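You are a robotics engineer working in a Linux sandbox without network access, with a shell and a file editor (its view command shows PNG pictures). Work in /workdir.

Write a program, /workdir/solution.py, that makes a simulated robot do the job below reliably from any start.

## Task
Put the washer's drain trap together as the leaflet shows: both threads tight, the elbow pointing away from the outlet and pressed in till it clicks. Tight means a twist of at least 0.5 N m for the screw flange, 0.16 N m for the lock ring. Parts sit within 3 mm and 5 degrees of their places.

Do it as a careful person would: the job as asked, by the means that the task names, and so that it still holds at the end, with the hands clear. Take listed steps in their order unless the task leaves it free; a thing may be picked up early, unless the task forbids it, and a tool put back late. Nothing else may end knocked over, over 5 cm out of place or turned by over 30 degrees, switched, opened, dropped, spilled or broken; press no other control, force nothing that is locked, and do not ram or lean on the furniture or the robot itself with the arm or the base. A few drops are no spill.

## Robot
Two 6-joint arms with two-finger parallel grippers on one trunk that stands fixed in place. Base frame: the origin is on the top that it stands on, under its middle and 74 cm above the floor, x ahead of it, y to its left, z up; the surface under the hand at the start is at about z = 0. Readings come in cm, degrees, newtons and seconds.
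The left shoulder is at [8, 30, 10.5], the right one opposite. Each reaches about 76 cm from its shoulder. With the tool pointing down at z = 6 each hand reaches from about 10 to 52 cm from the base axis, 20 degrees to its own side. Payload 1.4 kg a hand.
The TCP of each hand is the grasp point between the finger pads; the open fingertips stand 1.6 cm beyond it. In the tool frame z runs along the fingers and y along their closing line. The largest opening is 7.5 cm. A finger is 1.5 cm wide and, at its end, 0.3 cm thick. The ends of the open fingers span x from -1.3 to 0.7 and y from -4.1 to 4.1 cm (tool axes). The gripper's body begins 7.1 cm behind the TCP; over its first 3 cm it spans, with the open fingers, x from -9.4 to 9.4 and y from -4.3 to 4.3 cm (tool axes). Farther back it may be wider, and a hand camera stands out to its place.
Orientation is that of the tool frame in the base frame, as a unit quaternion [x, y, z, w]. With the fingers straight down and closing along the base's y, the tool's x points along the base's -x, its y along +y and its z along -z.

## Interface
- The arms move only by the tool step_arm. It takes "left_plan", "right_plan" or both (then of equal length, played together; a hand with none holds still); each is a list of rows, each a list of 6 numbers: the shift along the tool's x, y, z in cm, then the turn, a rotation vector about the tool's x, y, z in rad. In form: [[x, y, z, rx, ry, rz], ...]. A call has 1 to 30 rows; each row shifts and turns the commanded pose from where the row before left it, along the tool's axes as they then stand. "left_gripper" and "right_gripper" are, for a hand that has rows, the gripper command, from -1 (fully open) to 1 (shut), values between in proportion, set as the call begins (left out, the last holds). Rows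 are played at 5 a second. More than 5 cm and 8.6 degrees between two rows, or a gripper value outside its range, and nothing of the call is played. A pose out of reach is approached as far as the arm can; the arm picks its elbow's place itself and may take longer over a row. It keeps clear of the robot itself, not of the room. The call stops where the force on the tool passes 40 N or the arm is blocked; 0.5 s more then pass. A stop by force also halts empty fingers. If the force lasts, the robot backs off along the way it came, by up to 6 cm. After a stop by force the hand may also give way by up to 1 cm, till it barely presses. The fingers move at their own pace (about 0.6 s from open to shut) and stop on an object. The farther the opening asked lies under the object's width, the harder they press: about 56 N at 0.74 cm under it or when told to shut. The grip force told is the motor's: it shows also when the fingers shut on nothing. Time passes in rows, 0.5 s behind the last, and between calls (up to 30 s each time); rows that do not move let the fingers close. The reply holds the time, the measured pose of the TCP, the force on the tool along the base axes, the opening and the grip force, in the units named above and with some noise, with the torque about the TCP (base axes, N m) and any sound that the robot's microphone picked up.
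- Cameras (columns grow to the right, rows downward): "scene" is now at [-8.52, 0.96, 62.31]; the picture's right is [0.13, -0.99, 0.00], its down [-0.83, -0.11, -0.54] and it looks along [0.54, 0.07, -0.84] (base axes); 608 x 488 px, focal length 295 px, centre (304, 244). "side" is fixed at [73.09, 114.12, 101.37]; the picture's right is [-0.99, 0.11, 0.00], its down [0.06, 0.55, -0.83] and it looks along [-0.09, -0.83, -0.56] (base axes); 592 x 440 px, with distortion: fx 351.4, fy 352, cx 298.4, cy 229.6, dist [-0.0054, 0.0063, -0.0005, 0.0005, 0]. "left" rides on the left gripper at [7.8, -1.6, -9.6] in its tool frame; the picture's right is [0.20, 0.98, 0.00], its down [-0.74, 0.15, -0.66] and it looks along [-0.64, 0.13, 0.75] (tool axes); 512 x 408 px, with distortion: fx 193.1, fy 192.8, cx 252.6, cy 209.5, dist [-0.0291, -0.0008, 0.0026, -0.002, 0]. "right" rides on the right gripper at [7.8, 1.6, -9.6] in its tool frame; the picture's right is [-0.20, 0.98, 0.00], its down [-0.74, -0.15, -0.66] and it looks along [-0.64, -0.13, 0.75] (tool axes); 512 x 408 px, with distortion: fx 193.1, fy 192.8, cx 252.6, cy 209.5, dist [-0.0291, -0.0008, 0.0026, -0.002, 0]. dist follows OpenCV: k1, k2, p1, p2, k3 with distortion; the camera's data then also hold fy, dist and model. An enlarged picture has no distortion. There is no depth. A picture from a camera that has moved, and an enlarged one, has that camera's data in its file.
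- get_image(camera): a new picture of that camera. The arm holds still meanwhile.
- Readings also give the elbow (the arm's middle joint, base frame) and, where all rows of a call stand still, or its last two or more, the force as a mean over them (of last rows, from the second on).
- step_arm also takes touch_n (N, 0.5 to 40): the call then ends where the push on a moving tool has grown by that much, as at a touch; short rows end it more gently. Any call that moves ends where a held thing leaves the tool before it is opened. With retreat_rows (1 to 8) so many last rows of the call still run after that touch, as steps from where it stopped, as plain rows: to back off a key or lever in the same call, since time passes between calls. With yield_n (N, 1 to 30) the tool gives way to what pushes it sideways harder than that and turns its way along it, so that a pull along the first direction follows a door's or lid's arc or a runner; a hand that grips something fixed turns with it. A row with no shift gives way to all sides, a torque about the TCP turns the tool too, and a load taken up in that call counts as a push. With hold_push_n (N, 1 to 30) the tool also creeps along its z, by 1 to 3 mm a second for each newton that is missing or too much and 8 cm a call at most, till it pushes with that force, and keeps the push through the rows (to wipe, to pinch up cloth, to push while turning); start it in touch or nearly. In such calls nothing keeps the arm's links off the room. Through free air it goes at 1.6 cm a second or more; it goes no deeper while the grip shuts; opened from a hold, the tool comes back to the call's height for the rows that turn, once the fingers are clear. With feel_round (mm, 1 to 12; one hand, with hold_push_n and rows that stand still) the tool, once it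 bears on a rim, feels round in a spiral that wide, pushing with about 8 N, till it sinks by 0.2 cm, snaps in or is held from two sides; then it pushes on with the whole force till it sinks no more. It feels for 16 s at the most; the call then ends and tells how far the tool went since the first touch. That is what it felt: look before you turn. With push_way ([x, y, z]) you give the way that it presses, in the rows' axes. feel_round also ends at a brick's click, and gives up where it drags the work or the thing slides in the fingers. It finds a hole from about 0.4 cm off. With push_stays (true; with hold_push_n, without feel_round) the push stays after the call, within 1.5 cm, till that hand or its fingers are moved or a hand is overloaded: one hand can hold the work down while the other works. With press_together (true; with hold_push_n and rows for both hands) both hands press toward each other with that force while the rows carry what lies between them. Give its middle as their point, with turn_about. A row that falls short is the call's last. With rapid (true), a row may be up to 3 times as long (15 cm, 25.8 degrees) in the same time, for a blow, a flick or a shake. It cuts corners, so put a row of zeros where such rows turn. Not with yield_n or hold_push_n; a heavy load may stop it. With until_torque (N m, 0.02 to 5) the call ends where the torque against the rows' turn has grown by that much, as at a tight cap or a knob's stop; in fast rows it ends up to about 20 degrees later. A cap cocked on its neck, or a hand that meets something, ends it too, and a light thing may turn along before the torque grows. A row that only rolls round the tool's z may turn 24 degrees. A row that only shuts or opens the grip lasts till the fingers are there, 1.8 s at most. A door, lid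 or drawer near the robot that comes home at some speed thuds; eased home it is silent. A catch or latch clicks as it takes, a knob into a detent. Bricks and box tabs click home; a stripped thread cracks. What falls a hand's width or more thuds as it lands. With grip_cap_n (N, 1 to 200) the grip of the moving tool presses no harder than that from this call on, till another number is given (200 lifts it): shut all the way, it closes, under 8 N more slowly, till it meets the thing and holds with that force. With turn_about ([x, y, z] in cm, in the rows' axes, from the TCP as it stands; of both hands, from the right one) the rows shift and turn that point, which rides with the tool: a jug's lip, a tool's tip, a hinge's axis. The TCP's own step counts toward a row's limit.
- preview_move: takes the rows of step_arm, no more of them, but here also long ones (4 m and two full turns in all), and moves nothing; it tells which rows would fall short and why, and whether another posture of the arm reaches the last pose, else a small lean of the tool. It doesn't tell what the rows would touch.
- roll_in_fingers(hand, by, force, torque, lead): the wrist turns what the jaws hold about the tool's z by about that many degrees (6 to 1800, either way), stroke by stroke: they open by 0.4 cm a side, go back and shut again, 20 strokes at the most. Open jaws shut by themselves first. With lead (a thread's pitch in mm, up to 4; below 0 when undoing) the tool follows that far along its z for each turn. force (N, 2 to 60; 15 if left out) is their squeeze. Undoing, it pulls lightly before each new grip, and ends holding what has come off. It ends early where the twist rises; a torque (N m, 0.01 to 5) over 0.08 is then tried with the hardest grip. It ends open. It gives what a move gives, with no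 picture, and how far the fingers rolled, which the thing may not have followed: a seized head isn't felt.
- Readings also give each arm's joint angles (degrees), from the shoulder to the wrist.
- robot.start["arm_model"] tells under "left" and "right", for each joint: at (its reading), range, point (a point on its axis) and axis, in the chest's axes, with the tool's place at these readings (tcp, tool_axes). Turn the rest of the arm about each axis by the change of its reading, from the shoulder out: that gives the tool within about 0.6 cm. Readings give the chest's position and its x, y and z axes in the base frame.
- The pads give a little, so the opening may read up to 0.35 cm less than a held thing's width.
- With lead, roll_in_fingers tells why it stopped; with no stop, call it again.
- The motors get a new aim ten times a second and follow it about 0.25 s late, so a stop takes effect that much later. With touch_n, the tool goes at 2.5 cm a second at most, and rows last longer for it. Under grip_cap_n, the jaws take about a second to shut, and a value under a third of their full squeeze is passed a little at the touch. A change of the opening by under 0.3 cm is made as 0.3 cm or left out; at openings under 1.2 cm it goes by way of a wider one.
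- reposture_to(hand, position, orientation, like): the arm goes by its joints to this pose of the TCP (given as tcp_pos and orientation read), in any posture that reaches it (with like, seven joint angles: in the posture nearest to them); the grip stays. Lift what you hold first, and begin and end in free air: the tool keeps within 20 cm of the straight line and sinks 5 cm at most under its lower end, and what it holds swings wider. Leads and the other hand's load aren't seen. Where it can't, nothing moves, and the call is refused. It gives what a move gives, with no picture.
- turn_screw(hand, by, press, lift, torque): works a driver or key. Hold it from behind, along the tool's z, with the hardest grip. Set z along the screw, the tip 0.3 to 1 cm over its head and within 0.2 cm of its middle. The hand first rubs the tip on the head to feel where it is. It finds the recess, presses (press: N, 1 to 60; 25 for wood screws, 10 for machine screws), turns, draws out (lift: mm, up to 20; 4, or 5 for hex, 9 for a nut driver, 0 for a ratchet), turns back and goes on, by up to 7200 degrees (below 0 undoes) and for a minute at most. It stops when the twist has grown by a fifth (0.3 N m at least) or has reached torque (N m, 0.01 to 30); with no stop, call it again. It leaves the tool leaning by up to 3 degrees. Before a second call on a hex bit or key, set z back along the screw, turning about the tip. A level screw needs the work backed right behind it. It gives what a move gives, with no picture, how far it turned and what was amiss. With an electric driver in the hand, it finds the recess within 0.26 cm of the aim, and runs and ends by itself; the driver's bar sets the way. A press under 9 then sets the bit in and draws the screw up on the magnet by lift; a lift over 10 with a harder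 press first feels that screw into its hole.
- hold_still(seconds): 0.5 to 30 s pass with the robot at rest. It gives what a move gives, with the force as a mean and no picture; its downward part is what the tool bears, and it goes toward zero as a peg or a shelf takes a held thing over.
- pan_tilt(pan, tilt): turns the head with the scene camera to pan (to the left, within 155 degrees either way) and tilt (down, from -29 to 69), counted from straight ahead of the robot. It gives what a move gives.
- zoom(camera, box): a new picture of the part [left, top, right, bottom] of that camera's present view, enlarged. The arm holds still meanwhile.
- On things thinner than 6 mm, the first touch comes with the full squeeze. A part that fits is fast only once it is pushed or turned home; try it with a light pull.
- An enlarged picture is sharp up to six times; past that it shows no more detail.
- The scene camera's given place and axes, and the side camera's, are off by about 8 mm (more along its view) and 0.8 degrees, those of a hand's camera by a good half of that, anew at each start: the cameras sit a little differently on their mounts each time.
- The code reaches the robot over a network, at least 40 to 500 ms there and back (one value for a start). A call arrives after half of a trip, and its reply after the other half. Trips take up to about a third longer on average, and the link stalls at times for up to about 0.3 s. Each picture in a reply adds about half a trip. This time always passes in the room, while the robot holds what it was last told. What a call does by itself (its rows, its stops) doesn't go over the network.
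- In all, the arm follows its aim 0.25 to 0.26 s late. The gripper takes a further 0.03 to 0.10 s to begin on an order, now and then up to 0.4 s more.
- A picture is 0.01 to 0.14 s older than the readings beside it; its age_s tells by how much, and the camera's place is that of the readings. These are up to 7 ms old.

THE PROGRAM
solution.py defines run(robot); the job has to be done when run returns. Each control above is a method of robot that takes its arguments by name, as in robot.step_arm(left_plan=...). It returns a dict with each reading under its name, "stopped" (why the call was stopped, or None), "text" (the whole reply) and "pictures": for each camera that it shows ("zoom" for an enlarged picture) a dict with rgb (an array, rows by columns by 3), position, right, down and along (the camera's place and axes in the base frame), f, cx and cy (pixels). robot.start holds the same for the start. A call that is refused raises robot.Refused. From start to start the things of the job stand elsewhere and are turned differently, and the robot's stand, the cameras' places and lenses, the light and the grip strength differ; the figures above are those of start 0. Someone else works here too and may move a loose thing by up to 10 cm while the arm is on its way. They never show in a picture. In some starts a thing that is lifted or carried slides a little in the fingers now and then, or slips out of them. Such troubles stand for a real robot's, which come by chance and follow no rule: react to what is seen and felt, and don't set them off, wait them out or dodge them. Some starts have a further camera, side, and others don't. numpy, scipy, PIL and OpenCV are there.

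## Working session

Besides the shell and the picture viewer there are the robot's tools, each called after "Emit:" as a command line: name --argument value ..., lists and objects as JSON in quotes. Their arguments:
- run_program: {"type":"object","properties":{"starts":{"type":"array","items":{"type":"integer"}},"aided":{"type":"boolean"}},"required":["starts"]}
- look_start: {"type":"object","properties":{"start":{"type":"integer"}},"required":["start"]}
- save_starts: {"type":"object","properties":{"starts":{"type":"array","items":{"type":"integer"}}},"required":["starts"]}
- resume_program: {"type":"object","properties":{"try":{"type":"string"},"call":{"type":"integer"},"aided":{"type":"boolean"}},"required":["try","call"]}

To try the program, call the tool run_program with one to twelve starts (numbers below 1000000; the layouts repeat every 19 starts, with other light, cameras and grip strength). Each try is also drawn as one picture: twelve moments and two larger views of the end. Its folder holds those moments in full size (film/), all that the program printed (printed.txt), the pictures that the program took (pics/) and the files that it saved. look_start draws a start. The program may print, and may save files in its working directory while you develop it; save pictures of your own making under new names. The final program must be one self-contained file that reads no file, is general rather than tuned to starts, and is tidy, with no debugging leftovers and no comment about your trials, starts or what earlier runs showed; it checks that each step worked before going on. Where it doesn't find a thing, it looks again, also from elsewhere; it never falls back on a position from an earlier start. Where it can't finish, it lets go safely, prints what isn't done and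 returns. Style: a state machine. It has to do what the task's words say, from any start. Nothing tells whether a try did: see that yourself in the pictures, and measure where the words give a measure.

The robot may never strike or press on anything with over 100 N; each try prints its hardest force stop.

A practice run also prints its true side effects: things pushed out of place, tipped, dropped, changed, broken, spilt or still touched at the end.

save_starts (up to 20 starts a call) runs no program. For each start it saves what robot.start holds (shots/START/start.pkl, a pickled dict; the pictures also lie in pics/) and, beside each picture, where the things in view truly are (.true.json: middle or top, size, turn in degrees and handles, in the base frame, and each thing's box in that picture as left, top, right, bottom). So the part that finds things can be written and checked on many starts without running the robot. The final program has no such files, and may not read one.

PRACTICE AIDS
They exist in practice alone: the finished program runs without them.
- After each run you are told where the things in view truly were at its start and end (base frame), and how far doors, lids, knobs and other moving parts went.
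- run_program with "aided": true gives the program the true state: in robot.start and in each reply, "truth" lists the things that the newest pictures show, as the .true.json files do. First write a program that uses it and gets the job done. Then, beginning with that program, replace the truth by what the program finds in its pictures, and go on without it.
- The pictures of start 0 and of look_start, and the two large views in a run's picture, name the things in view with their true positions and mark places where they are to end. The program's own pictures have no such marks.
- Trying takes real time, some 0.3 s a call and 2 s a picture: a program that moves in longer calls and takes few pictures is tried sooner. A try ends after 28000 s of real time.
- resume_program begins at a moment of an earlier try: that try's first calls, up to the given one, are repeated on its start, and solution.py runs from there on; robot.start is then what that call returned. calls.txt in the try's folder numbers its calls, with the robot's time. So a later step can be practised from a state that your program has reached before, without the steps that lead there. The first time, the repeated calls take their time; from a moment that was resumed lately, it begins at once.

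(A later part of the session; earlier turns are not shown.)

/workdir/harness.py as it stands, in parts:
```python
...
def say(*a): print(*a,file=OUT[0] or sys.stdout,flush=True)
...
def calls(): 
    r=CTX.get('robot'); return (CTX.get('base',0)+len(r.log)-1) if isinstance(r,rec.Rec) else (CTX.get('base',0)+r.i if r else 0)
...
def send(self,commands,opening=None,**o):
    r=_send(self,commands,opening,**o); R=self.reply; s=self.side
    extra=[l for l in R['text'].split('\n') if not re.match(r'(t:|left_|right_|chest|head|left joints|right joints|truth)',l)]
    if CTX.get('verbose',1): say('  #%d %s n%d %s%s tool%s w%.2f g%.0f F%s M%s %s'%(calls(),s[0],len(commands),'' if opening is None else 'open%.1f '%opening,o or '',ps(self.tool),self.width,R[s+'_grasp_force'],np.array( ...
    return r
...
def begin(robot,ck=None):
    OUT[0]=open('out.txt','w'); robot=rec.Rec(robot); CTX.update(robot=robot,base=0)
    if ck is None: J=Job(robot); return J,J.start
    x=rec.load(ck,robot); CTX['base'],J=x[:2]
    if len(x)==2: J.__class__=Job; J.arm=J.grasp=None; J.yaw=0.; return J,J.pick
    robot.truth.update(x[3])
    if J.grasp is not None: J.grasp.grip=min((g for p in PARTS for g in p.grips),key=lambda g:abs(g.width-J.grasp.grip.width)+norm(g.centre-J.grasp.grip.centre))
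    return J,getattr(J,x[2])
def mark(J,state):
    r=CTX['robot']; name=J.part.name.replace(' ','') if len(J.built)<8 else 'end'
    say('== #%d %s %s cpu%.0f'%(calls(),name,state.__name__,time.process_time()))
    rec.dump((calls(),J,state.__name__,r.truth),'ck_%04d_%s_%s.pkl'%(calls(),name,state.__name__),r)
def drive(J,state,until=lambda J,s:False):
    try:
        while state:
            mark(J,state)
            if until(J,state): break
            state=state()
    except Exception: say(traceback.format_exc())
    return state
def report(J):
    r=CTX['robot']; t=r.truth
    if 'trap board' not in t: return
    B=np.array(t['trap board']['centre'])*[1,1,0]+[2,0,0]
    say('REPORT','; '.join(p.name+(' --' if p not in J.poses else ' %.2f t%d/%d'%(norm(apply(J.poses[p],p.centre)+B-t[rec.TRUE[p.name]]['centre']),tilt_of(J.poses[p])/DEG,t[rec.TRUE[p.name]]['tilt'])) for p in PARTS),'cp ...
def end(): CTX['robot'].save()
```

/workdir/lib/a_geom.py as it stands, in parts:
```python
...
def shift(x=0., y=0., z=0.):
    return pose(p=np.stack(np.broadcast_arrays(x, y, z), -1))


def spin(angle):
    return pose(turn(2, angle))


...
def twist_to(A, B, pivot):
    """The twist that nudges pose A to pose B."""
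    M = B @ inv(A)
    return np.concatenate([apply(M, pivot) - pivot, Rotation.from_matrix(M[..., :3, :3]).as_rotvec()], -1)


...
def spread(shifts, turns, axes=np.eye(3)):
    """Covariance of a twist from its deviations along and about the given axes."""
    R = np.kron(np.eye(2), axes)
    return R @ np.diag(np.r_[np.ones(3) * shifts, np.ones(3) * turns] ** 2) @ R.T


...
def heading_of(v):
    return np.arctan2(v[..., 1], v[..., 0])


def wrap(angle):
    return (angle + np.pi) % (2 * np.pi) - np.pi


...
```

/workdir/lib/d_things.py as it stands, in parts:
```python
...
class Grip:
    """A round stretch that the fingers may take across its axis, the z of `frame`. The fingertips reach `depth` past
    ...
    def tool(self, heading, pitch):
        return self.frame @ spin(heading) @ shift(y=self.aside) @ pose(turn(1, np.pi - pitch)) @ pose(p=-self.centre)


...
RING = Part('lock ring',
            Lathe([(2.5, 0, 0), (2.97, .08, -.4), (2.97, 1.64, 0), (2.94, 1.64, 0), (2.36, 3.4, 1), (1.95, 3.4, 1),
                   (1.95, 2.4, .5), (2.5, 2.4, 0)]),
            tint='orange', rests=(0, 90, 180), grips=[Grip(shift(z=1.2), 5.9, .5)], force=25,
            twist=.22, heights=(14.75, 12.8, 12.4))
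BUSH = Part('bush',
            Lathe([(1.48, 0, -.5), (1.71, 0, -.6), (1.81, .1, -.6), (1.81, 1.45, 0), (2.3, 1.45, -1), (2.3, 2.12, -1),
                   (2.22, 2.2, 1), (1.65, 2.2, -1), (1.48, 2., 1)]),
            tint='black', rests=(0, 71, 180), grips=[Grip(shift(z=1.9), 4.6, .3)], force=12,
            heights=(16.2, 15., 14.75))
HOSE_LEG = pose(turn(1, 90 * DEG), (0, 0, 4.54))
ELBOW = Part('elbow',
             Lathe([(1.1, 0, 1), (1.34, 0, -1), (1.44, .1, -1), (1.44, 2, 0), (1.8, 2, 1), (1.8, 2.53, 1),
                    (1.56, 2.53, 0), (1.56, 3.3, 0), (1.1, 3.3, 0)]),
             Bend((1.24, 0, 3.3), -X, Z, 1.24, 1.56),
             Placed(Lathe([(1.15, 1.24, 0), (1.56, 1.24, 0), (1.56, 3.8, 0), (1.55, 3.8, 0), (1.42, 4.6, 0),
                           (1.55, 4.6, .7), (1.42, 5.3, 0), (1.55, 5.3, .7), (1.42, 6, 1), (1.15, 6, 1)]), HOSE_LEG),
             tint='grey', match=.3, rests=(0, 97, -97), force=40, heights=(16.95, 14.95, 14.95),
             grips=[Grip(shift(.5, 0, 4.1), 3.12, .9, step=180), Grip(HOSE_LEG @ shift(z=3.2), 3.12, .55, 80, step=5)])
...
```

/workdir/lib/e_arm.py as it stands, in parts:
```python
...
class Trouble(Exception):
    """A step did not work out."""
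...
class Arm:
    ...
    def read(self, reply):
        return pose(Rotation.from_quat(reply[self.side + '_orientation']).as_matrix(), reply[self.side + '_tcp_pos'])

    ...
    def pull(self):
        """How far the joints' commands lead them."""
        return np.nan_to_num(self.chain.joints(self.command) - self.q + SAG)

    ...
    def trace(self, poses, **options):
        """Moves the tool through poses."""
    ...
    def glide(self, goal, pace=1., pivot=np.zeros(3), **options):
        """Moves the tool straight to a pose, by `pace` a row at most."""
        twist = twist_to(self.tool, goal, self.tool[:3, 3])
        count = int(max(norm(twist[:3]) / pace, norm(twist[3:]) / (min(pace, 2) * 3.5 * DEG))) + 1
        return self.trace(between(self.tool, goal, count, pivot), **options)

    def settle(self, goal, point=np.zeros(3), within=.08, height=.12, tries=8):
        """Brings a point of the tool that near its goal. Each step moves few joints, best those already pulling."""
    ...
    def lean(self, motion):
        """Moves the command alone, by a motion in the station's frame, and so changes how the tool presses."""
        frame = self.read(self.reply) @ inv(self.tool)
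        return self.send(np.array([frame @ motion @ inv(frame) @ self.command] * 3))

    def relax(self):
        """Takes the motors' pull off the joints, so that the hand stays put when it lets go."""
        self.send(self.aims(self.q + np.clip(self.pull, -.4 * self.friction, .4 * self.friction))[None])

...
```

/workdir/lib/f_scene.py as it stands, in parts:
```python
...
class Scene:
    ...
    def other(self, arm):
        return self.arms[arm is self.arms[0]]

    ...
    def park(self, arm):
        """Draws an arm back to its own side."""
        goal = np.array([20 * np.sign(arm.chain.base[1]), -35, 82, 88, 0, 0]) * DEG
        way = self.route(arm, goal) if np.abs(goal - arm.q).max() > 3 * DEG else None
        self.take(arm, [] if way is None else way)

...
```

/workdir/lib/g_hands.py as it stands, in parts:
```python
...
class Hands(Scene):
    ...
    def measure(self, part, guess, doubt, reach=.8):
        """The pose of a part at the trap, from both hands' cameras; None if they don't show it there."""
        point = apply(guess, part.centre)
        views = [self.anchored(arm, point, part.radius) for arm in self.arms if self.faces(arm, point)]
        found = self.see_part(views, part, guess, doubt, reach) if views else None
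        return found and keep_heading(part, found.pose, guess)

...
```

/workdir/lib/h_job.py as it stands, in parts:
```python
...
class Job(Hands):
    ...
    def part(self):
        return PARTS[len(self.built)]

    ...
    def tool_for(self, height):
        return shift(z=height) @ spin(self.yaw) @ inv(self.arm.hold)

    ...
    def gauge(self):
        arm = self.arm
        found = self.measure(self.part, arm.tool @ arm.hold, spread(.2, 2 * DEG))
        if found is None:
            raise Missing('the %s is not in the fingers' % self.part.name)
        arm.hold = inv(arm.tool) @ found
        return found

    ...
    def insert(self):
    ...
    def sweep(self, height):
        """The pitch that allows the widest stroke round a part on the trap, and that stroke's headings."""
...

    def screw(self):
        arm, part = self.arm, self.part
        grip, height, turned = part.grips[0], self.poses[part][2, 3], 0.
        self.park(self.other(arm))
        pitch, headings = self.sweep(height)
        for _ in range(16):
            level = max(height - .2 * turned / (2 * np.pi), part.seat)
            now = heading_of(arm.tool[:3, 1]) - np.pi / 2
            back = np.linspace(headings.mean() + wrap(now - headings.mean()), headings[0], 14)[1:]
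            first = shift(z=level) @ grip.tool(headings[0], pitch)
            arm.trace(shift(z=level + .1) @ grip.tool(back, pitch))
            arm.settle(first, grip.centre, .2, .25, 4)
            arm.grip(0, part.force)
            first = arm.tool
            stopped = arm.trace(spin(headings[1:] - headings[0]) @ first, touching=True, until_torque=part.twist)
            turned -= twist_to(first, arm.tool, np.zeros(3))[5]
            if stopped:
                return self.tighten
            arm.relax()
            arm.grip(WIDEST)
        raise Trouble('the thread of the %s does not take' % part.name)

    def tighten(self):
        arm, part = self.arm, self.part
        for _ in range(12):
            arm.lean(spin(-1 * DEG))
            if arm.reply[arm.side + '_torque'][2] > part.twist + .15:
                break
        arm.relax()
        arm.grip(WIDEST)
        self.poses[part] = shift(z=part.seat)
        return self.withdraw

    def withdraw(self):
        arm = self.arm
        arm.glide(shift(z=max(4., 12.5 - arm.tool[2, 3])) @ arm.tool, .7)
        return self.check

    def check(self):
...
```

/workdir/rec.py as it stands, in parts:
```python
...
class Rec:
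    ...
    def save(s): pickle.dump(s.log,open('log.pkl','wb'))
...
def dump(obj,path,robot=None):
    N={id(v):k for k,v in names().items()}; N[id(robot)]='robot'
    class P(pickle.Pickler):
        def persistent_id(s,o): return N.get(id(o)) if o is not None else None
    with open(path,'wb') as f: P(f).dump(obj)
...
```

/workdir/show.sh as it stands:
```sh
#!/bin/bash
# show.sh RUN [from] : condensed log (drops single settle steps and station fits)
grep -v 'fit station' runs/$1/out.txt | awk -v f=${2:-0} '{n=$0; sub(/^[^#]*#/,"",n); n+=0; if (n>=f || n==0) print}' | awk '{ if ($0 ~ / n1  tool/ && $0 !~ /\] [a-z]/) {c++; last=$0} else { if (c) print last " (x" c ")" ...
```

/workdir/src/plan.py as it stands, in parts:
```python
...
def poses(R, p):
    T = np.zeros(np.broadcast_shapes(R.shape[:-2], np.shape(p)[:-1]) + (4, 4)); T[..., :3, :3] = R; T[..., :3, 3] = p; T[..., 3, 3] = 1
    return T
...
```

View /workdir/tmp/m.png

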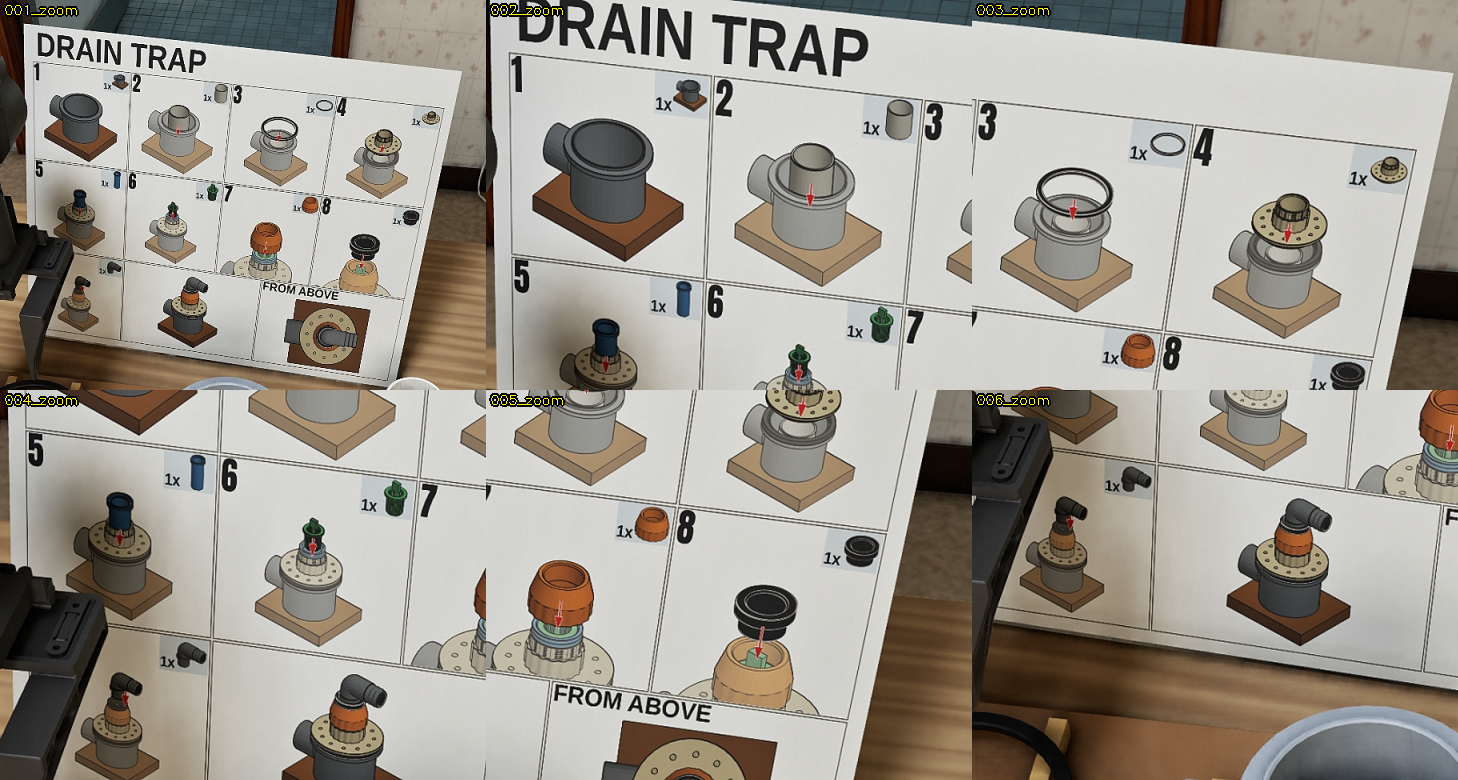

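```bash
cd /workdir; cat > solution.py <<'EOF'
import sys; sys.path.insert(0,'/workdir')
from harness import *
def run(robot):
    J,s=begin(robot,'/workdir/runs/025_start0/ck_0571_lockring_screw.pkl')
    J.poses[RING]=shift(z=13.6)
    try:
        arm=J.arm; part=RING
        grip, height, turned = part.grips[0], 13.6, 0.
        J.park(J.other(arm))
        pitch, headings = J.sweep(height); say(pitch/DEG,headings/DEG)
        for _ in range(24):
            level = max(height - .2 * turned / (2 * np.pi), part.seat)
            now = heading_of(arm.tool[:3, 1]) - np.pi / 2
            back = np.linspace(headings.mean() + wrap(now - headings.mean()), headings[0], 14)[1:]
            first = shift(z=level) @ grip.tool(headings[0], pitch)
            arm.trace(shift(z=level + .1) @ grip.tool(back, pitch))
            T=J.measure(RING,shift(z=level),spread(.2,2*DEG))
            arm.settle(first, grip.centre, .2, .25, 4)
            arm.grip(0, part.force)
            first = arm.tool
            stopped = arm.trace(spin(headings[1:] - headings[0]) @ first, touching=True, until_torque=part.twist)
            turned -= twist_to(first, arm.tool, np.zeros(3))[5]
            say('turned',turned/DEG)
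            if stopped: break
            arm.relax()
            arm.grip(WIDEST)
        s=J.tighten
    except Exception: say(traceback.format_exc())
    drive(J,s,lambda J,s: J.part is BUSH and s.__name__=='align' or calls()>900); report(J)
    end()
EOF
```

```text
(no output)
```

Emit:
resume_program --try "025_start0" --call 571 --aided true

```text
start 0: the program ran to its end; ended at 786 s after 50 calls; force stops 0; side effects: dt bush is still touched; picture: runs/026_start0/film.png
truly, at the start (base frame, cm): water seal cup middle [44.9, -10.6, 3.7], turned 0.0 degrees; flange gasket middle [40.0, 28.0, 2.4], turned -90.0 degrees; odour pipe middle [40.5, -20.3, 5.6], turned -37.0 degrees; lint basket middle [25.0, 19.5, 3.6], turned -90.0 degrees; rubber bush middle [13.9, 19.7, 1.1], turned -38.0 degrees; screw flange middle [28.5, -15.8, 3.3], turned -90.0 degrees; lock ring middle [21.9, 32.3, 2.6], turned -96.0 degrees; hose elbow middle [16.3, 5.0, 1.7], turned 36.0 degrees; yellow t-shirt middle [35.0, -48.1, 0.2], its own corners (two of the hem, then the upper outer ends) [[51.7, -25.0, 0.2], [18.4, -25.0, 0.2], [9.8, -59.6, 0.3], [60.2, -59.6, 0.3]], the middle of its top edge [35.0, -68.4, 0.2], 100% lying open; trap pot middle [36.5, 7.6, 5.5], turned -90.0 degrees; trap board middle [34.5, 7.0, 1.5], turned -90.0 degrees; trap leaflet middle [62.7, 10.8, 13.3], turned -94.0 degrees
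truly, at the end (base frame, cm): water seal cup middle [36.5, 6.9, 6.3], turned 9.0 degrees; flange gasket middle [36.4, 7.0, 10.0], turned -47.0 degrees; odour pipe middle [36.6, 7.0, 10.0], turned 9.0 degrees; lint basket middle [36.6, 7.0, 13.7], turned -118.0 degrees; rubber bush middle [13.9, 19.7, 1.1], turned -39.0 degrees; screw flange middle [36.5, 7.0, 11.5], turned -75.0 degrees; lock ring middle [36.5, 7.0, 15.1], turned -59.0 degrees; hose elbow middle [16.3, 5.0, 1.7], turned 36.0 degrees; trap board middle [34.5, 7.0, 1.5], turned -90.0 degrees; trap pot middle [36.5, 7.6, 5.5], turned -91.0 degrees; yellow t-shirt middle [35.0, -48.1, 0.2], its own corners (two of the hem, then the upper outer ends) [[51.7, -25.0, 0.2], [18.4, -25.0, 0.2], [9.8, -59.6, 0.3], [60.2, -59.6, 0.3]], the middle of its top edge [35.0, -68.4, 0.2], 100% lying open
```

```bash
cd /workdir; ./show.sh 026_start0 0 230 | cut -c1-330
```

```text
  #572 r n12  tool(-11.97 -43.46 30.13 t132.9@-19 y-20) w5.46 g0 F[-0.9  1.1 -3.6] M[ 0.04 -0.09  0.01] 
22.0 [  37.31   34.31   31.31   28.31   25.31   22.31   19.31   16.31   13.31   10.31    7.31    4.31    1.31   -1.69   -4.69   -7.69  -10.69  -13.69  -16.69  -19.69  -22.69  -25.69  -28.69  -31.69
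  #573 l n13  tool(-0.26 -0.19 16.22 t157.6@34 y33) w7.50 g0 F[-3.8  5.  -4.2] M[-0.09 -0.01 -0.07] 
  #574 fit lock ring v1 s0.66 e47 sh1.00 (0.10 -0.02 13.47 t0.4@-12 y-0) c[ 0.11 -0.03 15.17] from(0.00 0.00 13.60 t0.0@0 y0) TRUE [ 0.   0.  15.3] t0 y-103.0
  #575 l n1  tool(-0.42 -0.39 15.88 t157.6@37 y37) w7.50 g0 F[-1.9  3.9 -1.3] M[-0.06  0.04 -0.02]  (x1)
  #576 l n4 open0.0 {'grip_cap_n': 25} tool(-0.39 -0.41 15.74 t157.7@37 y38) w5.94 g21 F[-1.9  2.8 -0.5] M[-0.23 -0.11  0.02] 
  #578 l n50 {'until_torque': 0.22} tool(0.21 0.73 15.63 t158.4@-112 y-112) w5.91 g20 F[-5.9  1.7 -4.1] M[0.13 0.23 0.13] 
turned 149.16259642289828
  #579 l n1  tool(0.22 0.70 15.63 t158.3@-113 y-112) w5.91 g21 F[-3.9  1.4 -3.6] M[ 0.05  0.07 -0.04]  (x1)
  #580 l n1 open7.5  tool(0.22 0.67 15.65 t158.2@-113 y-113) w7.50 g0 F[ 0.2 -0.7 -0.2] M[0.   0.01 0.02] 
  #581 l n13  tool(-0.29 0.05 16.02 t157.5@35 y35) w7.50 g0 F[-3.6  5.1 -4.5] M[-0.03  0.01 -0.04] 
  #582 fit lock ring v1 s0.66 e47 sh1.00 (0.10 -0.01 13.38 t0.3@-19 y0) c[ 0.11 -0.01 15.08] from(0.00 0.00 13.52 t0.0@0 y0) TRUE [ 0.   0.  15.2] t0 y107.0
  #583 l n1  tool(-0.32 -0.20 15.62 t157.6@38 y38) w7.50 g0 F[-2.8  5.  -3.5] M[-0.07 -0.01 -0.05]  (x1)
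  #584 l n4 open0.0 {'grip_cap_n': 25} tool(-0.31 -0.24 15.61 t157.5@38 y38) w5.88 g21 F[ 0.   2.2 -0.4] M[-0.09  0.03 -0.07] 
  #586 l n50 {'until_torque': 0.22} tool(0.02 0.55 15.53 t158.0@-110 y-110) w5.88 g21 F[-5.6  1.6 -2.7] M[0.2  0.28 0.06] 
turned 295.34249102311634
  #587 l n1  tool(0.09 0.49 15.54 t157.9@-110 y-110) w5.88 g21 F[-0.4  1.1 -2.7] M[-0.07  0.18 -0.1 ]  (x1)
  #588 l n1 open7.5  tool(0.03 0.51 15.53 t157.9@-110 y-111) w7.48 g0 F[ 0.9 -0.8  0.9] M[ 0.06  0.05 -0.04] 
  #589 l n13  tool(-0.36 -0.49 15.63 t157.9@38 y38) w7.48 g0 F[-4.4  4.8 -3.4] M[-0.06  0.   -0.06] 
  #590 fit lock ring v1 s0.65 e45 sh0.98 (0.04 -0.07 13.32 t0.2@-17 y-0) c[ 0.04 -0.07 15.02] from(0.00 0.00 13.44 t0.0@0 y0) TRUE [ 0.   0.  15.1] t0 y-40.0
  #591 l n4 open0.0 {'grip_cap_n': 25} tool(-0.44 -0.53 15.68 t157.9@39 y39) w5.80 g21 F[-3.4  5.7 -0.9] M[-0.09  0.04 -0.04] 
  #592 l n50 {'until_torque': 0.22} tool(-0.56 -0.29 15.70 t157.3@28 y28) w5.80 g22 F[-2.7  3.   0.4] M[ 0.31  0.27 -0.14] stopped in row 6 (left hand): the torque grew by the amount asked; the commanded pose is now the measured o
turned 306.31861896320527
== #592 lockring tighten cpu2
  #593 l n3  tool(-0.53 -0.31 15.70 t157.4@28 y27) w5.80 g21 F[-1.   0.3 -0.6] M[0.32 0.29 0.  ] 
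  #594 l n3  tool(-0.53 -0.30 15.70 t157.4@28 y27) w5.80 g21 F[ 0.2 -0.2 -0.3] M[0.32 0.29 0.08] 
  #595 l n3  tool(-0.50 -0.30 15.70 t157.3@28 y27) w5.80 g22 F[ 0.  -1.1 -0.6] M[0.24 0.07 0.07] 
  #596 l n3  tool(-0.49 -0.31 15.71 t157.3@27 y27) w5.80 g21 F[ 1.  -2.9  2.6] M[-0.01 -0.12  0.08] 
  #597 l n3  tool(-0.49 -0.32 15.70 t157.4@26 y26) w5.80 g22 F[ 2.9 -3.5  4.4] M[-0.29 -0.22  0.11] 
  #598 l n3  tool(-0.49 -0.32 15.70 t157.5@25 y25) w5.80 g21 F[ 3.3 -3.7  3.7] M[-0.3  -0.29  0.11] 
  #599 l n3  tool(-0.49 -0.31 15.69 t157.4@25 y24) w5.80 g21 F[ 2.4 -3.   3.8] M[-0.3  -0.23  0.11] 
  #600 l n3  tool(-0.50 -0.30 15.70 t157.5@23 y23) w5.80 g22 F[ 2.4 -2.9  3.4] M[-0.31 -0.25  0.09] 
  #601 l n3  tool(-0.47 -0.28 15.72 t157.5@23 y22) w5.80 g21 F[ 2.  -3.3  3.4] M[-0.37 -0.3   0.1 ] 
  #602 l n3  tool(-0.47 -0.30 15.72 t157.5@22 y22) w5.80 g21 F[ 1.  -2.1  3.3] M[-0.39 -0.31  0.15] 
  #603 l n3  tool(-0.50 -0.27 15.71 t157.7@21 y20) w5.80 g21 F[ 3.  -3.2  2.6] M[-0.32 -0.19  0.12] 
  #604 l n3  tool(-0.48 -0.26 15.71 t157.7@20 y19) w5.80 g22 F[ 2.  -3.4  4.4] M[-0.4  -0.28  0.13] 
  #605 l n1  tool(-0.54 -0.19 15.68 t157.7@19 y20) w5.80 g21 F[-3.9  2.9 -0.7] M[-0.17 -0.13 -0.07]  (x1)
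  #606 l n1 open7.5  tool(-0.47 -0.29 15.70 t157.7@19 y19) w7.50 g0 F[-2.8  2.6 -3.4] M[ 0.   -0.04 -0.07] 
== #606 lockring withdraw cpu2
  #607 l n6  tool(-0.33 -0.46 19.90 t157.7@20 y18) w7.50 g0 F[-5.   4.6 -4.1] M[-0.03 -0.03 -0.04] 
== #607 lockring check cpu2
  #608 fit lock ring v1 s0.61 e42 sh1.00 (0.24 -0.04 13.12 t0.7@-19 y-0) c[ 0.26 -0.04 14.82] from(0.00 0.00 12.40 t0.0@0 y0) TRUE [ 0.   0.  15.1] t0 y-59.0
== #608 bush pick cpu2
  #609 l n10  tool(-23.63 12.10 12.28 t156.4@-18 y-19) w7.50 g0 F[0.3 1.4 1.5] M[0.09 0.01 0.05] 
  #610 fit bush v1 s0.55 e56 sh1.00 (-22.41 12.55 0.04 t0.5@-172 y-0) c[-22.42  12.55   1.14] from(-22.61 12.64 -0.01 t1.6@174 y-0) TRUE [-22.6  12.7   1.1] t0 y-38.0
  #611 l n7 open6.2  tool(-22.84 12.83 6.21 t157.4@-18 y-17) w6.36 g0 F[-1.4 -2.9  1.9] M[0.07 0.   0.07] 
  #612 fit bush v1 s0.48 e41 sh1.00 (-22.40 12.64 0.07 t0.4@-152 y-0) c[-22.41  12.63   1.17] from(-22.41 12.55 0.04 t0.5@-172 y-0) TRUE [-22.6  12.7   1.1] t0 y-38.0
  #613 l n3  tool(-22.73 12.63 4.88 t157.4@-19 y-18) w6.36 g0 F[-2.7 -0.9  2.3] M[0.08 0.01 0.07] 
  #616 l n1  tool(-22.82 12.73 4.64 t158.0@-20 y-18) w6.36 g0 F[-2.7 -0.8 -1.1] M[-0.08 -0.07  0.1 ]  (x3)
  #617 l n3  tool(-22.66 12.62 3.80 t157.3@-19 y-18) w6.36 g0 F[2.5 1.1 1.9] M[ 0.07  0.05 -0.06] 
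  #620 l n1  tool(-22.93 12.81 3.01 t158.0@-18 y-15) w6.36 g0 F[0.  1.3 0.9] M[0.03 0.03 0.01]  (x3)
  #621 l n4 open0.0 {'grip_cap_n': 12} tool(-22.93 12.81 3.01 t158.0@-18 y-15) w2.83 g9 F[1.1 1.2 1.7] M[-0.03  0.04  0.01] 
Traceback (most recent call last):
  File "/workdir/harness.py", line 51, in drive
    state=state()
  File "/workdir/lib/h_job.py", line 51, in pick
    self.seize(self.grasp, part)
    ~~~~~~~~~~^^^^^^^^^^^^^^^^^^
  File "/workdir/lib/g_hands.py", line 130, in seize
    raise Trouble('the fingers did not take the %s' % part.name)
e_arm.Trouble: the fingers did not take the bush

REPORT cup 0.15 t0/0; gasket 0.27 t0/0; flange 0.25 t1/0; pipe 0.11 t1/0; basket 0.13 t0/0; lock ring 0.38 t0/0; bush 0.21 t0/1; elbow 0.21 t96/97 cpu3
```

```bash
cd /workdir
python - <<'EOF'
import re
p='lib/d_things.py'; s=open(p).read()
s=s.replace("twist=.22, heights=(14.75, 12.8, 12.4))","twist=.3, heights=(14.75, 13.6, 13.2))")
s=s.replace("""grips=[Grip(shift(z=1.9), 4.6, .3)], force=12,
            heights=(16.2, 15., 14.75))""","""force=12, heights=(16.6, 15.5, 15.15),
            grips=[Grip(shift(z=1.95), 1., .3, 22, aside) for aside in (1.8, -1.8)])""")
s=s.replace("heights=(16.95, 14.95, 14.95)","heights=(17.35, 15.35, 15.35)")
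open(p,'w').write(s)
p='lib/h_job.py'; s=open(p).read()
a=s.index("    def screw(self):"); b=s.index("    def withdraw(self):")
s=s[:a]+'''    def screw(self):
        """Turns the part by one stroke."""
        arm, part = self.arm, self.part
        if self.turned > 4 * 2 * np.pi:
            raise Trouble('the thread of the %s does not take' % part.name)
        grip, level = part.grips[0], max(part.release - .2 * self.turned / (2 * np.pi), part.seat)
        self.park(self.other(arm))
        pitch, headings = self.sweep(level)
        now = heading_of(arm.tool[:3, 1]) - np.pi / 2
        back = np.linspace(headings.mean() + wrap(now - headings.mean()), headings[0], 14)[1:]
        arm.trace(shift(z=level + .1) @ grip.tool(back, pitch))
        arm.settle(shift(z=level) @ grip.tool(headings[0], pitch), grip.centre, .2, .25, 4)
        arm.grip(0, part.force)
        first = arm.tool
        stopped = arm.trace(spin(headings[1:] - headings[0]) @ first, touching=True, until_torque=part.twist)
        self.turned -= twist_to(first, arm.tool, np.zeros(3))[5]
        if stopped:
            return self.tighten
        arm.relax()
        arm.grip(WIDEST)
        return self.screw

    def tighten(self):
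        """Leans into the turn and feels whether the thread holds its twist."""
        arm, part = self.arm, self.part
        for _ in range(10):
            arm.lean(spin(-1 * DEG))
            tight = arm.reply[arm.side + '_torque'][2] > part.twist + .15
            if tight:
                break
        arm.relax()
        arm.grip(WIDEST)
        if not tight:
            return self.screw
        self.poses[part] = shift(z=part.seat)
        return self.withdraw

'''+s[b:]
s=s.replace("        arm.relax()\n        arm.grip(WIDEST if part.twist","        self.turned = 0.\n        arm.relax()\n        arm.grip(WIDEST if part.twist")
open(p,'w').write(s)
EOF
cat > solution.py <<'EOF'
import sys; sys.path.insert(0,'/workdir')
from harness import *
def run(robot):
    J,s=begin(robot,'/workdir/runs/025_start0/ck_0571_lockring_screw.pkl')
    J.turned=0.; J.poses[RING]=shift(z=13.6)
    drive(J,s,lambda J,s: J.part is BUSH and s.__name__=='insert' or calls()>900); report(J)
    end()
EOF
```

```text
(no output)
```

Emit:
resume_program --try "025_start0" --call 571 --aided true

```text
start 0: the program ran to its end; ended at 923 s after 112 calls; force stops 0; side effects: dt bush is still touched; picture: runs/027_start0/film.png
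truly, at the start (base frame, cm): water seal cup middle [44.9, -10.6, 3.7], turned 0.0 degrees; flange gasket middle [40.0, 28.0, 2.4], turned -90.0 degrees; odour pipe middle [40.5, -20.3, 5.6], turned -37.0 degrees; lint basket middle [25.0, 19.5, 3.6], turned -90.0 degrees; rubber bush middle [13.9, 19.7, 1.1], turned -38.0 degrees; screw flange middle [28.5, -15.8, 3.3], turned -90.0 degrees; lock ring middle [21.9, 32.3, 2.6], turned -96.0 degrees; hose elbow middle [16.3, 5.0, 1.7], turned 36.0 degrees; yellow t-shirt middle [35.0, -48.1, 0.2], its own corners (two of the hem, then the upper outer ends) [[51.7, -25.0, 0.2], [18.4, -25.0, 0.2], [9.8, -59.6, 0.3], [60.2, -59.6, 0.3]], the middle of its top edge [35.0, -68.4, 0.2], 100% lying open; trap pot middle [36.5, 7.6, 5.5], turned -90.0 degrees; trap board middle [34.5, 7.0, 1.5], turned -90.0 degrees; trap leaflet middle [62.7, 10.8, 13.3], turned -94.0 degrees
truly, at the end (base frame, cm): flange gasket middle [36.5, 6.9, 10.0], turned -47.0 degrees; odour pipe middle [36.6, 7.0, 10.0], turned 9.0 degrees; lint basket middle [36.6, 7.0, 13.7], turned -118.0 degrees; rubber bush middle [36.5, 7.1, 18.1], turned -55.0 degrees; screw flange middle [36.5, 7.0, 11.5], turned -75.0 degrees; lock ring middle [36.5, 7.0, 14.7], turned -149.0 degrees; hose elbow middle [16.3, 5.0, 1.7], turned 36.0 degrees; trap pot middle [36.5, 7.6, 5.5], turned -91.0 degrees; trap board middle [34.5, 7.0, 1.5], turned -90.0 degrees; trap leaflet middle [62.7, 10.8, 13.3], turned -94.0 degrees
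```

```bash
cd /workdir; ./show.sh 027_start0 0 250 | grep -v 'open7.5\|open0.0.*25'
```

```text
== #571 lockring screw cpu0
  #572 r n12  tool(-11.97 -43.46 30.13 t132.9@-19 y-20) w5.46 g0 F[-0.9  1.1 -3.6] M[ 0.04 -0.09  0.01] 
  #573 l n13  tool(-0.28 -0.22 16.15 t157.4@35 y34) w7.50 g0 F[-3.6  4.9 -4.2] M[-0.08 -0.01 -0.07] 
  #577 l n1  tool(-0.29 -0.36 15.73 t157.8@38 y40) w7.50 g0 F[-0.1  0.2 -0.8] M[ 0.03 -0.08  0.04]  (x4)
  #580 l n50 {'until_torque': 0.3} tool(0.22 0.70 15.62 t158.7@-112 y-111) w5.94 g22 F[-5.8  2.2 -4.4] M[ 0.   -0.01  0.1 ] 
  #581 l n1  tool(0.22 0.66 15.64 t158.5@-112 y-111) w5.94 g21 F[-3.5  1.7 -2.4] M[0.1  0.14 0.01]  (x1)
== #582 lockring screw cpu1
  #583 l n13  tool(-0.26 -0.30 16.02 t157.8@35 y34) w7.50 g0 F[-4.5  4.5 -3.9] M[-0.06  0.04 -0.04] 
  #585 l n1  tool(-0.49 -0.31 15.57 t157.8@39 y41) w7.50 g0 F[-3.1  4.6 -3.7] M[-0.07 -0.02  0.01]  (x2)
  #588 l n51 {'until_torque': 0.3} tool(0.24 0.75 15.28 t159.0@-114 y-112) w5.91 g21 F[-5.9  3.1 -4.1] M[-0.02 -0.09  0.09] 
  #589 l n1  tool(0.25 0.71 15.30 t158.8@-114 y-112) w5.91 g21 F[-3.7  2.5 -2.8] M[-0.03  0.07 -0.01]  (x1)
== #590 lockring screw cpu1
  #591 l n13  tool(-0.22 -0.42 15.96 t157.3@35 y34) w7.50 g0 F[-3.3  4.9 -4. ] M[-0.06 -0.01 -0.03] 
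  #595 l n1  tool(-0.34 -0.33 15.62 t157.0@37 y37) w7.50 g0 F[-0.7  0.7  0.3] M[0.03 0.01 0.05]  (x4)
  #598 l n51 {'until_torque': 0.3} tool(0.23 0.60 15.54 t158.6@-117 y-118) w5.85 g21 F[-7.1  2.6 -0.5] M[ 0.08 -0.34  0.1 ] 
  #599 l n1  tool(0.23 0.56 15.56 t158.4@-118 y-119) w5.85 g20 F[-4.3  2.1  0.4] M[-0.12 -0.23 -0.01]  (x1)
== #600 lockring screw cpu1
  #601 l n13  tool(-0.28 -0.55 15.97 t157.4@38 y38) w7.45 g0 F[-3.6  5.3 -3.7] M[-0.06  0.02 -0.05] 
  #604 l n1  tool(-0.41 -0.28 15.66 t157.1@41 y42) w7.45 g0 F[0.9 0.4 2.4] M[-0.03  0.01  0.02]  (x3)
  #607 l n52 {'until_torque': 0.3} tool(0.21 0.64 15.51 t158.8@-116 y-117) w5.91 g21 F[-7.1  2.4 -6.3] M[ 0.07 -0.29  0.07] 
  #608 l n1  tool(0.19 0.61 15.51 t158.5@-117 y-117) w5.91 g20 F[-6.3  3.4 -7.5] M[-0.13 -0.25 -0.02]  (x1)
== #609 lockring screw cpu1
  #610 l n13  tool(-0.36 -0.29 15.84 t157.4@39 y39) w7.50 g0 F[-5.2  5.2 -3.1] M[-0.05  0.01 -0.06] 
  #611 l n1  tool(-0.27 -0.34 15.51 t157.4@41 y43) w7.50 g0 F[-4.1  5.3 -4. ] M[-0.08  0.    0.01]  (x1)
  #614 l n52 {'until_torque': 0.3} tool(0.25 0.60 15.45 t158.9@-115 y-115) w5.91 g21 F[-6.7  2.7 -1.5] M[-0.01 -0.32  0.08] 
  #615 l n1  tool(0.27 0.56 15.45 t158.7@-116 y-116) w5.91 g21 F[-3.8  2.7 -1.5] M[-0.24 -0.21 -0.01]  (x1)
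== #616 lockring screw cpu1
  #617 l n13  tool(-0.24 -0.39 15.87 t157.2@39 y38) w7.50 g0 F[-3.9  5.5 -3.7] M[-0.1   0.02 -0.11] 
  #621 l n1  tool(-0.29 -0.33 15.60 t157.1@42 y44) w7.50 g0 F[-2.2  2.4 -1.6] M[-0.06 -0.04  0.01]  (x4)
  #624 l n52 {'until_torque': 0.3} tool(0.33 0.66 15.52 t159.1@-115 y-114) w5.91 g20 F[-7.8  2.7 -5.1] M[-0.01 -0.35  0.06] 
  #625 l n1  tool(0.32 0.61 15.51 t158.8@-115 y-114) w5.91 g20 F[-6.   3.9 -5.5] M[-0.16 -0.22  0.01]  (x1)
== #626 lockring screw cpu1
  #627 l n13  tool(-0.18 -0.45 15.68 t157.4@39 y39) w7.50 g0 F[-3.7  4.6 -4.1] M[-0.09  0.   -0.04] 
  #630 l n1  tool(-0.32 -0.30 15.53 t157.3@41 y43) w7.50 g0 F[-2.4  3.6 -1.2] M[-0.03 -0.02  0.03]  (x3)
  #633 l n52 {'until_torque': 0.3} tool(0.29 0.61 15.34 t159.2@-115 y-114) w5.91 g21 F[-7.5  3.2 -5. ] M[ 0.04 -0.31  0.07] 
  #634 l n1  tool(0.32 0.54 15.34 t159.0@-117 y-117) w5.91 g22 F[-7.3  4.3 -4.4] M[-0.24 -0.27 -0.04]  (x1)
== #635 lockring screw cpu1
  #636 l n13  tool(-0.26 -0.44 15.83 t157.5@38 y38) w7.50 g0 F[-3.9  5.4 -3.5] M[-0.07  0.04 -0.07] 
  #640 l n1  tool(-0.37 -0.47 15.71 t157.3@40 y41) w7.50 g0 F[-0.2  0.7  1.6] M[0.   0.01 0.04]  (x4)
  #642 l n52 {'until_torque': 0.3} tool(-0.65 -0.07 15.63 t157.3@0 y2) w5.88 g22 F[-0.6  1.1 -0.7] M[ 0.07 -0.06 -0.04] stopped in row 15 (left hand): the torque grew by the amount asked; the commanded pose is now the measured one
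== #642 lockring tighten cpu2
  #643 l n3  tool(-0.61 -0.05 15.62 t157.4@0 y2) w5.88 g22 F[-1.2  1.  -0.6] M[-0.05 -0.07  0.13] 
  #644 l n3  tool(-0.60 -0.06 15.62 t157.4@1 y2) w5.88 g21 F[ 0.4 -0.9  1. ] M[-0.04 -0.06  0.12] 
  #645 l n3  tool(-0.61 -0.09 15.63 t157.4@0 y1) w5.88 g21 F[-0.3 -2.   1. ] M[-0.02 -0.01  0.3 ] 
  #646 l n3  tool(-0.59 -0.08 15.63 t157.4@0 y1) w5.88 g21 F[ 0.8 -2.6  2.4] M[0.07 0.   0.51] 
  #647 l n1  tool(-0.61 -0.04 15.61 t157.4@0 y2) w5.88 g21 F[ 0.1 -0.7  0.1] M[ 0.01 -0.02  0.04]  (x1)
== #648 lockring withdraw cpu2
  #649 l n6  tool(-0.38 -0.15 19.85 t157.0@-1 y0) w7.48 g0 F[-4.3  2.7 -3.8] M[ 0.   -0.08  0.01] 
== #649 lockring check cpu2
  #650 fit lock ring v1 s0.60 e40 sh0.99 (-0.00 -0.14 12.98 t1.2@-15 y-0) c[ 0.03 -0.15 14.68] from(0.00 0.00 13.20 t0.0@0 y0) TRUE [ 0.   0.  14.7] t0 y-149.0
== #650 bush pick cpu2
  #651 l n10  tool(-23.86 10.78 12.43 t156.4@-19 y-19) w7.48 g0 F[2.4 0.5 2.3] M[ 0.03  0.05 -0.07] 
  #652 fit bush v1 s0.56 e59 sh1.00 (-22.50 12.59 0.04 t0.3@-172 y-0) c[-22.5   12.59   1.14] from(-22.61 12.64 -0.01 t1.6@174 y-0) TRUE [-22.6  12.7   1.1] t0 y-38.0
  #653 l n7 open2.6  tool(-23.72 10.45 6.42 t157.4@-21 y-23) w2.55 g0 F[ 0.6 -0.5  2.3] M[ 0.05  0.01 -0.02] 
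  #654 fit bush v1 s0.51 e45 sh0.98 (-22.57 12.59 0.08 t0.1@-128 y-0) c[-22.58  12.59   1.18] from(-22.50 12.59 0.04 t0.3@-172 y-0) TRUE [-22.6  12.7   1.1] t0 y-38.0
  #655 l n3  tool(-23.75 10.68 5.08 t157.7@-20 y-21) w2.55 g0 F[-1.1 -1.9  1.5] M[ 0.12 -0.03  0.06] 
  #658 l n1  tool(-23.66 10.93 4.69 t158.4@-18 y-18) w2.55 g0 F[ 1.   0.5 -1.3] M[-0.03 -0.02 -0.03]  (x3)
  #659 l n3  tool(-24.03 10.58 3.83 t158.0@-21 y-22) w2.55 g0 F[ 1.8 -0.7  2.6] M[0.03 0.08 0.  ] 
  #667 l n1  tool(-23.72 11.03 3.14 t157.2@-19 y-18) w2.55 g0 F[-2.9 -1.  -0.2] M[ 0.02 -0.03  0.09]  (x8)
  #668 l n4 open0.0 {'grip_cap_n': 12} tool(-23.75 11.08 3.06 t157.6@-19 y-17) w0.95 g21 F[-2.4 -0.5  0.2] M[ 0.   -0.03  0.05] 
  #669 l n6  tool(-23.64 11.09 6.43 t157.6@-19 y-18) w0.95 g20 F[-1.7 -0.7 -2.8] M[-0.11 -0.03  0.12] 
  #670 fit bush v1 s0.47 e31 sh0.82 (-22.52 12.76 3.53 t4.3@-126 y-0) c[-22.57  12.69   4.63] from(-22.46 12.58 3.46 t0.1@144 y-0) TRUE [-22.8  12.8   4.6] t4 y-35.0
== #670 bush carry cpu2
  #671 l n14  tool(-6.99 -0.89 21.40 t158.5@-46 y-56) w0.95 g20 F[-4.   1.4 -5.3] M[-0.08 -0.04  0.06] 
  #672 l n3  tool(-1.19 -1.29 21.61 t158.3@-46 y-54) w0.95 g20 F[-4.8  2.8 -4.6] M[-0.03 -0.06  0.05] 
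  #673 fit bush v1 s0.48 e33 sh0.82 (0.27 -0.19 18.61 t0.6@-140 y-19) c[ 0.26 -0.2  19.71] from(0.26 -0.20 18.59 t0.8@-160 y-19) TRUE [ 0.1  0.  19.8] t1 y-54.0
  #674 r n13  tool(-4.23 -13.40 27.10 t131.7@82 y106) w5.46 g0 F[-3.6 -1.  -5.2] M[-0.07  0.05 -0.08] 
== #674 bush align cpu3
  #676 fit bush v2 s0.45 e26 sh0.81 (-0.00 -0.10 18.69 t0.8@-119 y-19) c[-0.01 -0.11 19.79] from(0.27 -0.19 18.61 t0.6@-140 y-19) TRUE [ 0.   0.  19.8] t0 y-54.0
  #677 l n3  tool(-1.25 -1.11 20.13 t159.4@-49 y-57) w0.95 g20 F[ 4.4 -4.7  3.9] M[0.09 0.04 0.05] 
  #679 fit bush v2 s0.45 e28 sh0.81 (0.14 -0.09 17.20 t1.2@-68 y-20) c[ 0.15 -0.11 18.3 ] from(0.02 -0.01 17.22 t1.0@-68 y-20) TRUE [ 0.2 -0.1 18.3] t0 y-55.0
  #681 l n1  tool(-1.37 -1.03 19.96 t159.3@-50 y-59) w0.95 g20 F[ 3.2 -2.8  1.7] M[-0.02  0.04  0.  ]  (x2)
  #683 fit bush v2 s0.44 e27 sh0.81 (0.02 0.00 17.06 t1.1@-71 y-20) c[ 0.02 -0.02 18.16] from(-0.06 0.02 17.01 t1.3@-58 y-20) TRUE [ 0.   0.1 18.1] t1 y-55.0
== #683 bush insert cpu4
REPORT cup 0.15 t0/0; gasket 0.13 t0/0; flange 0.25 t1/0; pipe 0.11 t1/0; basket 0.13 t0/0; lock ring 0.15 t1/0; bush --; elbow 0.21 t96/97 cpu4
```

```bash
cd /workdir
sed -i 's/heights=(14.75, 13.6, 13.2)/heights=(14.75, 13.6, 13.)/; s/heights=(16.6, 15.5, 15.15)/heights=(16.4, 15.3, 14.95)/; s/heights=(17.35, 15.35, 15.35)/heights=(17.15, 15.15, 15.15)/' lib/d_things.py
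cat > solution.py <<'EOF'
import sys; sys.path.insert(0,'/workdir')
from harness import *
def run(robot):
    J,s=begin(robot,'/workdir/runs/027_start0/ck_0683_bush_insert.pkl')
    J.poses[RING]=shift(z=13.)
    arm=J.arm
    for h in (16.3,15.8,15.3):
        arm.glide(J.tool_for(h),.25,touching=True); J.gauge()
    drive(J,J.let_go,lambda J,s: J.part is ELBOW and s.__name__=='pick' or calls()>900); report(J)
    end()
EOF
```

```text
(no output)
```

Emit:
resume_program --try "027_start0" --call 683 --aided true

```text
start 0: the program ran to its end; ended at 932 s after 14 calls; force stops 0; side effects: none; picture: runs/028_start0/film.png
truly, at the start (base frame, cm): water seal cup middle [44.9, -10.6, 3.7], turned 0.0 degrees; flange gasket middle [40.0, 28.0, 2.4], turned -90.0 degrees; odour pipe middle [40.5, -20.3, 5.6], turned -37.0 degrees; lint basket middle [25.0, 19.5, 3.6], turned -90.0 degrees; rubber bush middle [13.9, 19.7, 1.1], turned -38.0 degrees; screw flange middle [28.5, -15.8, 3.3], turned -90.0 degrees; lock ring middle [21.9, 32.3, 2.6], turned -96.0 degrees; hose elbow middle [16.3, 5.0, 1.7], turned 36.0 degrees; yellow t-shirt middle [35.0, -48.1, 0.2], its own corners (two of the hem, then the upper outer ends) [[51.7, -25.0, 0.2], [18.4, -25.0, 0.2], [9.8, -59.6, 0.3], [60.2, -59.6, 0.3]], the middle of its top edge [35.0, -68.4, 0.2], 100% lying open; trap pot middle [36.5, 7.6, 5.5], turned -90.0 degrees; trap board middle [34.5, 7.0, 1.5], turned -90.0 degrees; trap leaflet middle [62.7, 10.8, 13.3], turned -94.0 degrees
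truly, at the end (base frame, cm): flange gasket middle [36.5, 6.9, 10.0], turned -47.0 degrees; lint basket middle [36.6, 7.0, 13.7], turned -118.0 degrees; rubber bush middle [36.6, 7.0, 16.1], turned -54.0 degrees; screw flange middle [36.5, 7.0, 11.5], turned -75.0 degrees; lock ring middle [36.5, 7.0, 14.7], turned -149.0 degrees; hose elbow middle [16.3, 5.0, 1.7], turned 36.0 degrees; trap pot middle [36.5, 7.6, 5.5], turned -91.0 degrees; trap board middle [34.5, 7.0, 1.5], turned -90.0 degrees; trap leaflet middle [62.7, 10.8, 13.3], turned -94.0 degrees
```

```bash
cd /workdir; ./show.sh 028_start0 0 250; ls runs/028_start0/dbg
```

```text
  #684 l n4  tool(-1.27 -1.14 19.02 t159.0@-50 y-59) w0.95 g20 F[ 3.8 -4.4  3.6] M[ 0.08  0.01 -0.01] 
  #686 fit bush v2 s0.46 e28 sh0.76 (0.07 -0.02 16.05 t0.7@-41 y-20) c[ 0.08 -0.03 17.15] from(0.11 -0.10 16.11 t0.9@-78 y-20) TRUE [ 0.1 -0.1 17.1] t0 y-55.0
  #687 l n2  tool(-1.27 -1.16 18.46 t159.2@-50 y-60) w0.95 g20 F[ 5.  -3.4  3.3] M[ 0.03  0.1  -0.02] 
  #689 fit bush v2 s0.48 e30 sh0.71 (0.05 -0.02 15.51 t0.7@-26 y-20) c[ 0.06 -0.02 16.61] from(0.00 0.00 15.52 t0.9@-23 y-20) TRUE [ 0.1 -0.1 16.6] t1 y-55.0
  #690 l n1  tool(-1.30 -1.12 18.14 t158.9@-49 y-58) w0.95 g20 F[ 4.5 -1.9  3.1] M[ 0.01  0.08 -0.03]  (x1)
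  #692 fit bush v2 s0.50 e31 sh0.71 (0.09 0.01 15.14 t0.1@-8 y-20) c[ 0.09  0.01 16.24] from(-0.02 0.04 15.16 t0.4@-26 y-20) TRUE [ 0.1  0.  16.3] t0 y-54.0
== #692 bush let_go cpu2
  #693 l n1  tool(-1.32 -1.12 18.14 t158.8@-49 y-58) w0.95 g20 F[ 0.4  0.5 -0.7] M[-0.05  0.03 -0.02]  (x1)
  #694 l n1 open1.8  tool(-1.28 -1.09 18.14 t158.8@-49 y-57) w1.74 g0 F[ 0.5 -0.6 -0.8] M[ 0.01  0.05 -0.04] 
== #694 bush withdraw cpu2
  #695 l n6  tool(-1.20 -1.22 22.08 t158.3@-48 y-57) w1.74 g0 F[-4.6  3.9 -4.8] M[-0.06 -0.03  0.  ] 
== #695 bush check cpu2
  #697 fit bush v2 s0.57 e54 sh0.85 (0.04 -0.09 14.97 t0.2@111 y-20) c[ 0.04 -0.09 16.07] from(0.00 0.00 14.95 t0.0@0 y-20) TRUE [ 0.1  0.  16.1] t0 y-54.0
== #697 elbow pick cpu3
REPORT cup 0.15 t0/0; gasket 0.13 t0/0; flange 0.25 t1/0; pipe 0.11 t1/0; basket 0.13 t0/0; lock ring 0.00 t0/0; bush 0.11 t0/0; elbow 0.21 t96/97 cpu3
0686_001_bush_0.jpg
0686_001_bush_1.jpg
0689_002_bush_0.jpg
0689_002_bush_1.jpg
0692_003_bush_0.jpg
0692_003_bush_1.jpg
0697_004_bush_0.jpg
0697_004_bush_1.jpg
```

```bash
cd /workdir
python - <<'EOF'
p='harness.py'; s=open(p).read()
s=s.replace("    extra=[l for l","    CTX.setdefault('data',[]).append((s,self.q.copy(),self.pull.copy(),np.r_[R[s+'_wrist_force'],R[s+'_torque']],len(commands),self.chain))\n    extra=[l for l")
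s=s.replace("def end(): CTX['robot'].save()","def end(): CTX['robot'].save(); pickle.dump(CTX.get('data'),open('data.pkl','wb'))")
open(p,'w').write(s)
EOF
cat > solution.py <<'EOF'
import sys; sys.path.insert(0,'/workdir')
from harness import *
def run(robot):
    J,s=begin(robot,'/workdir/runs/028_start0/ck_0697_elbow_pick.pkl')
    s=drive(J,s,lambda J,s: s.__name__=='insert' or calls()>900)
    try:
        arm=J.arm
        for h in (16.9,16.5,16.1,15.7):
            arm.glide(J.tool_for(h),.25,touching=True); J.gauge()
            mark(J,J.let_go)
    except Exception: say(traceback.format_exc())
    report(J)
    end()
EOF
```

```text
(no output)
```

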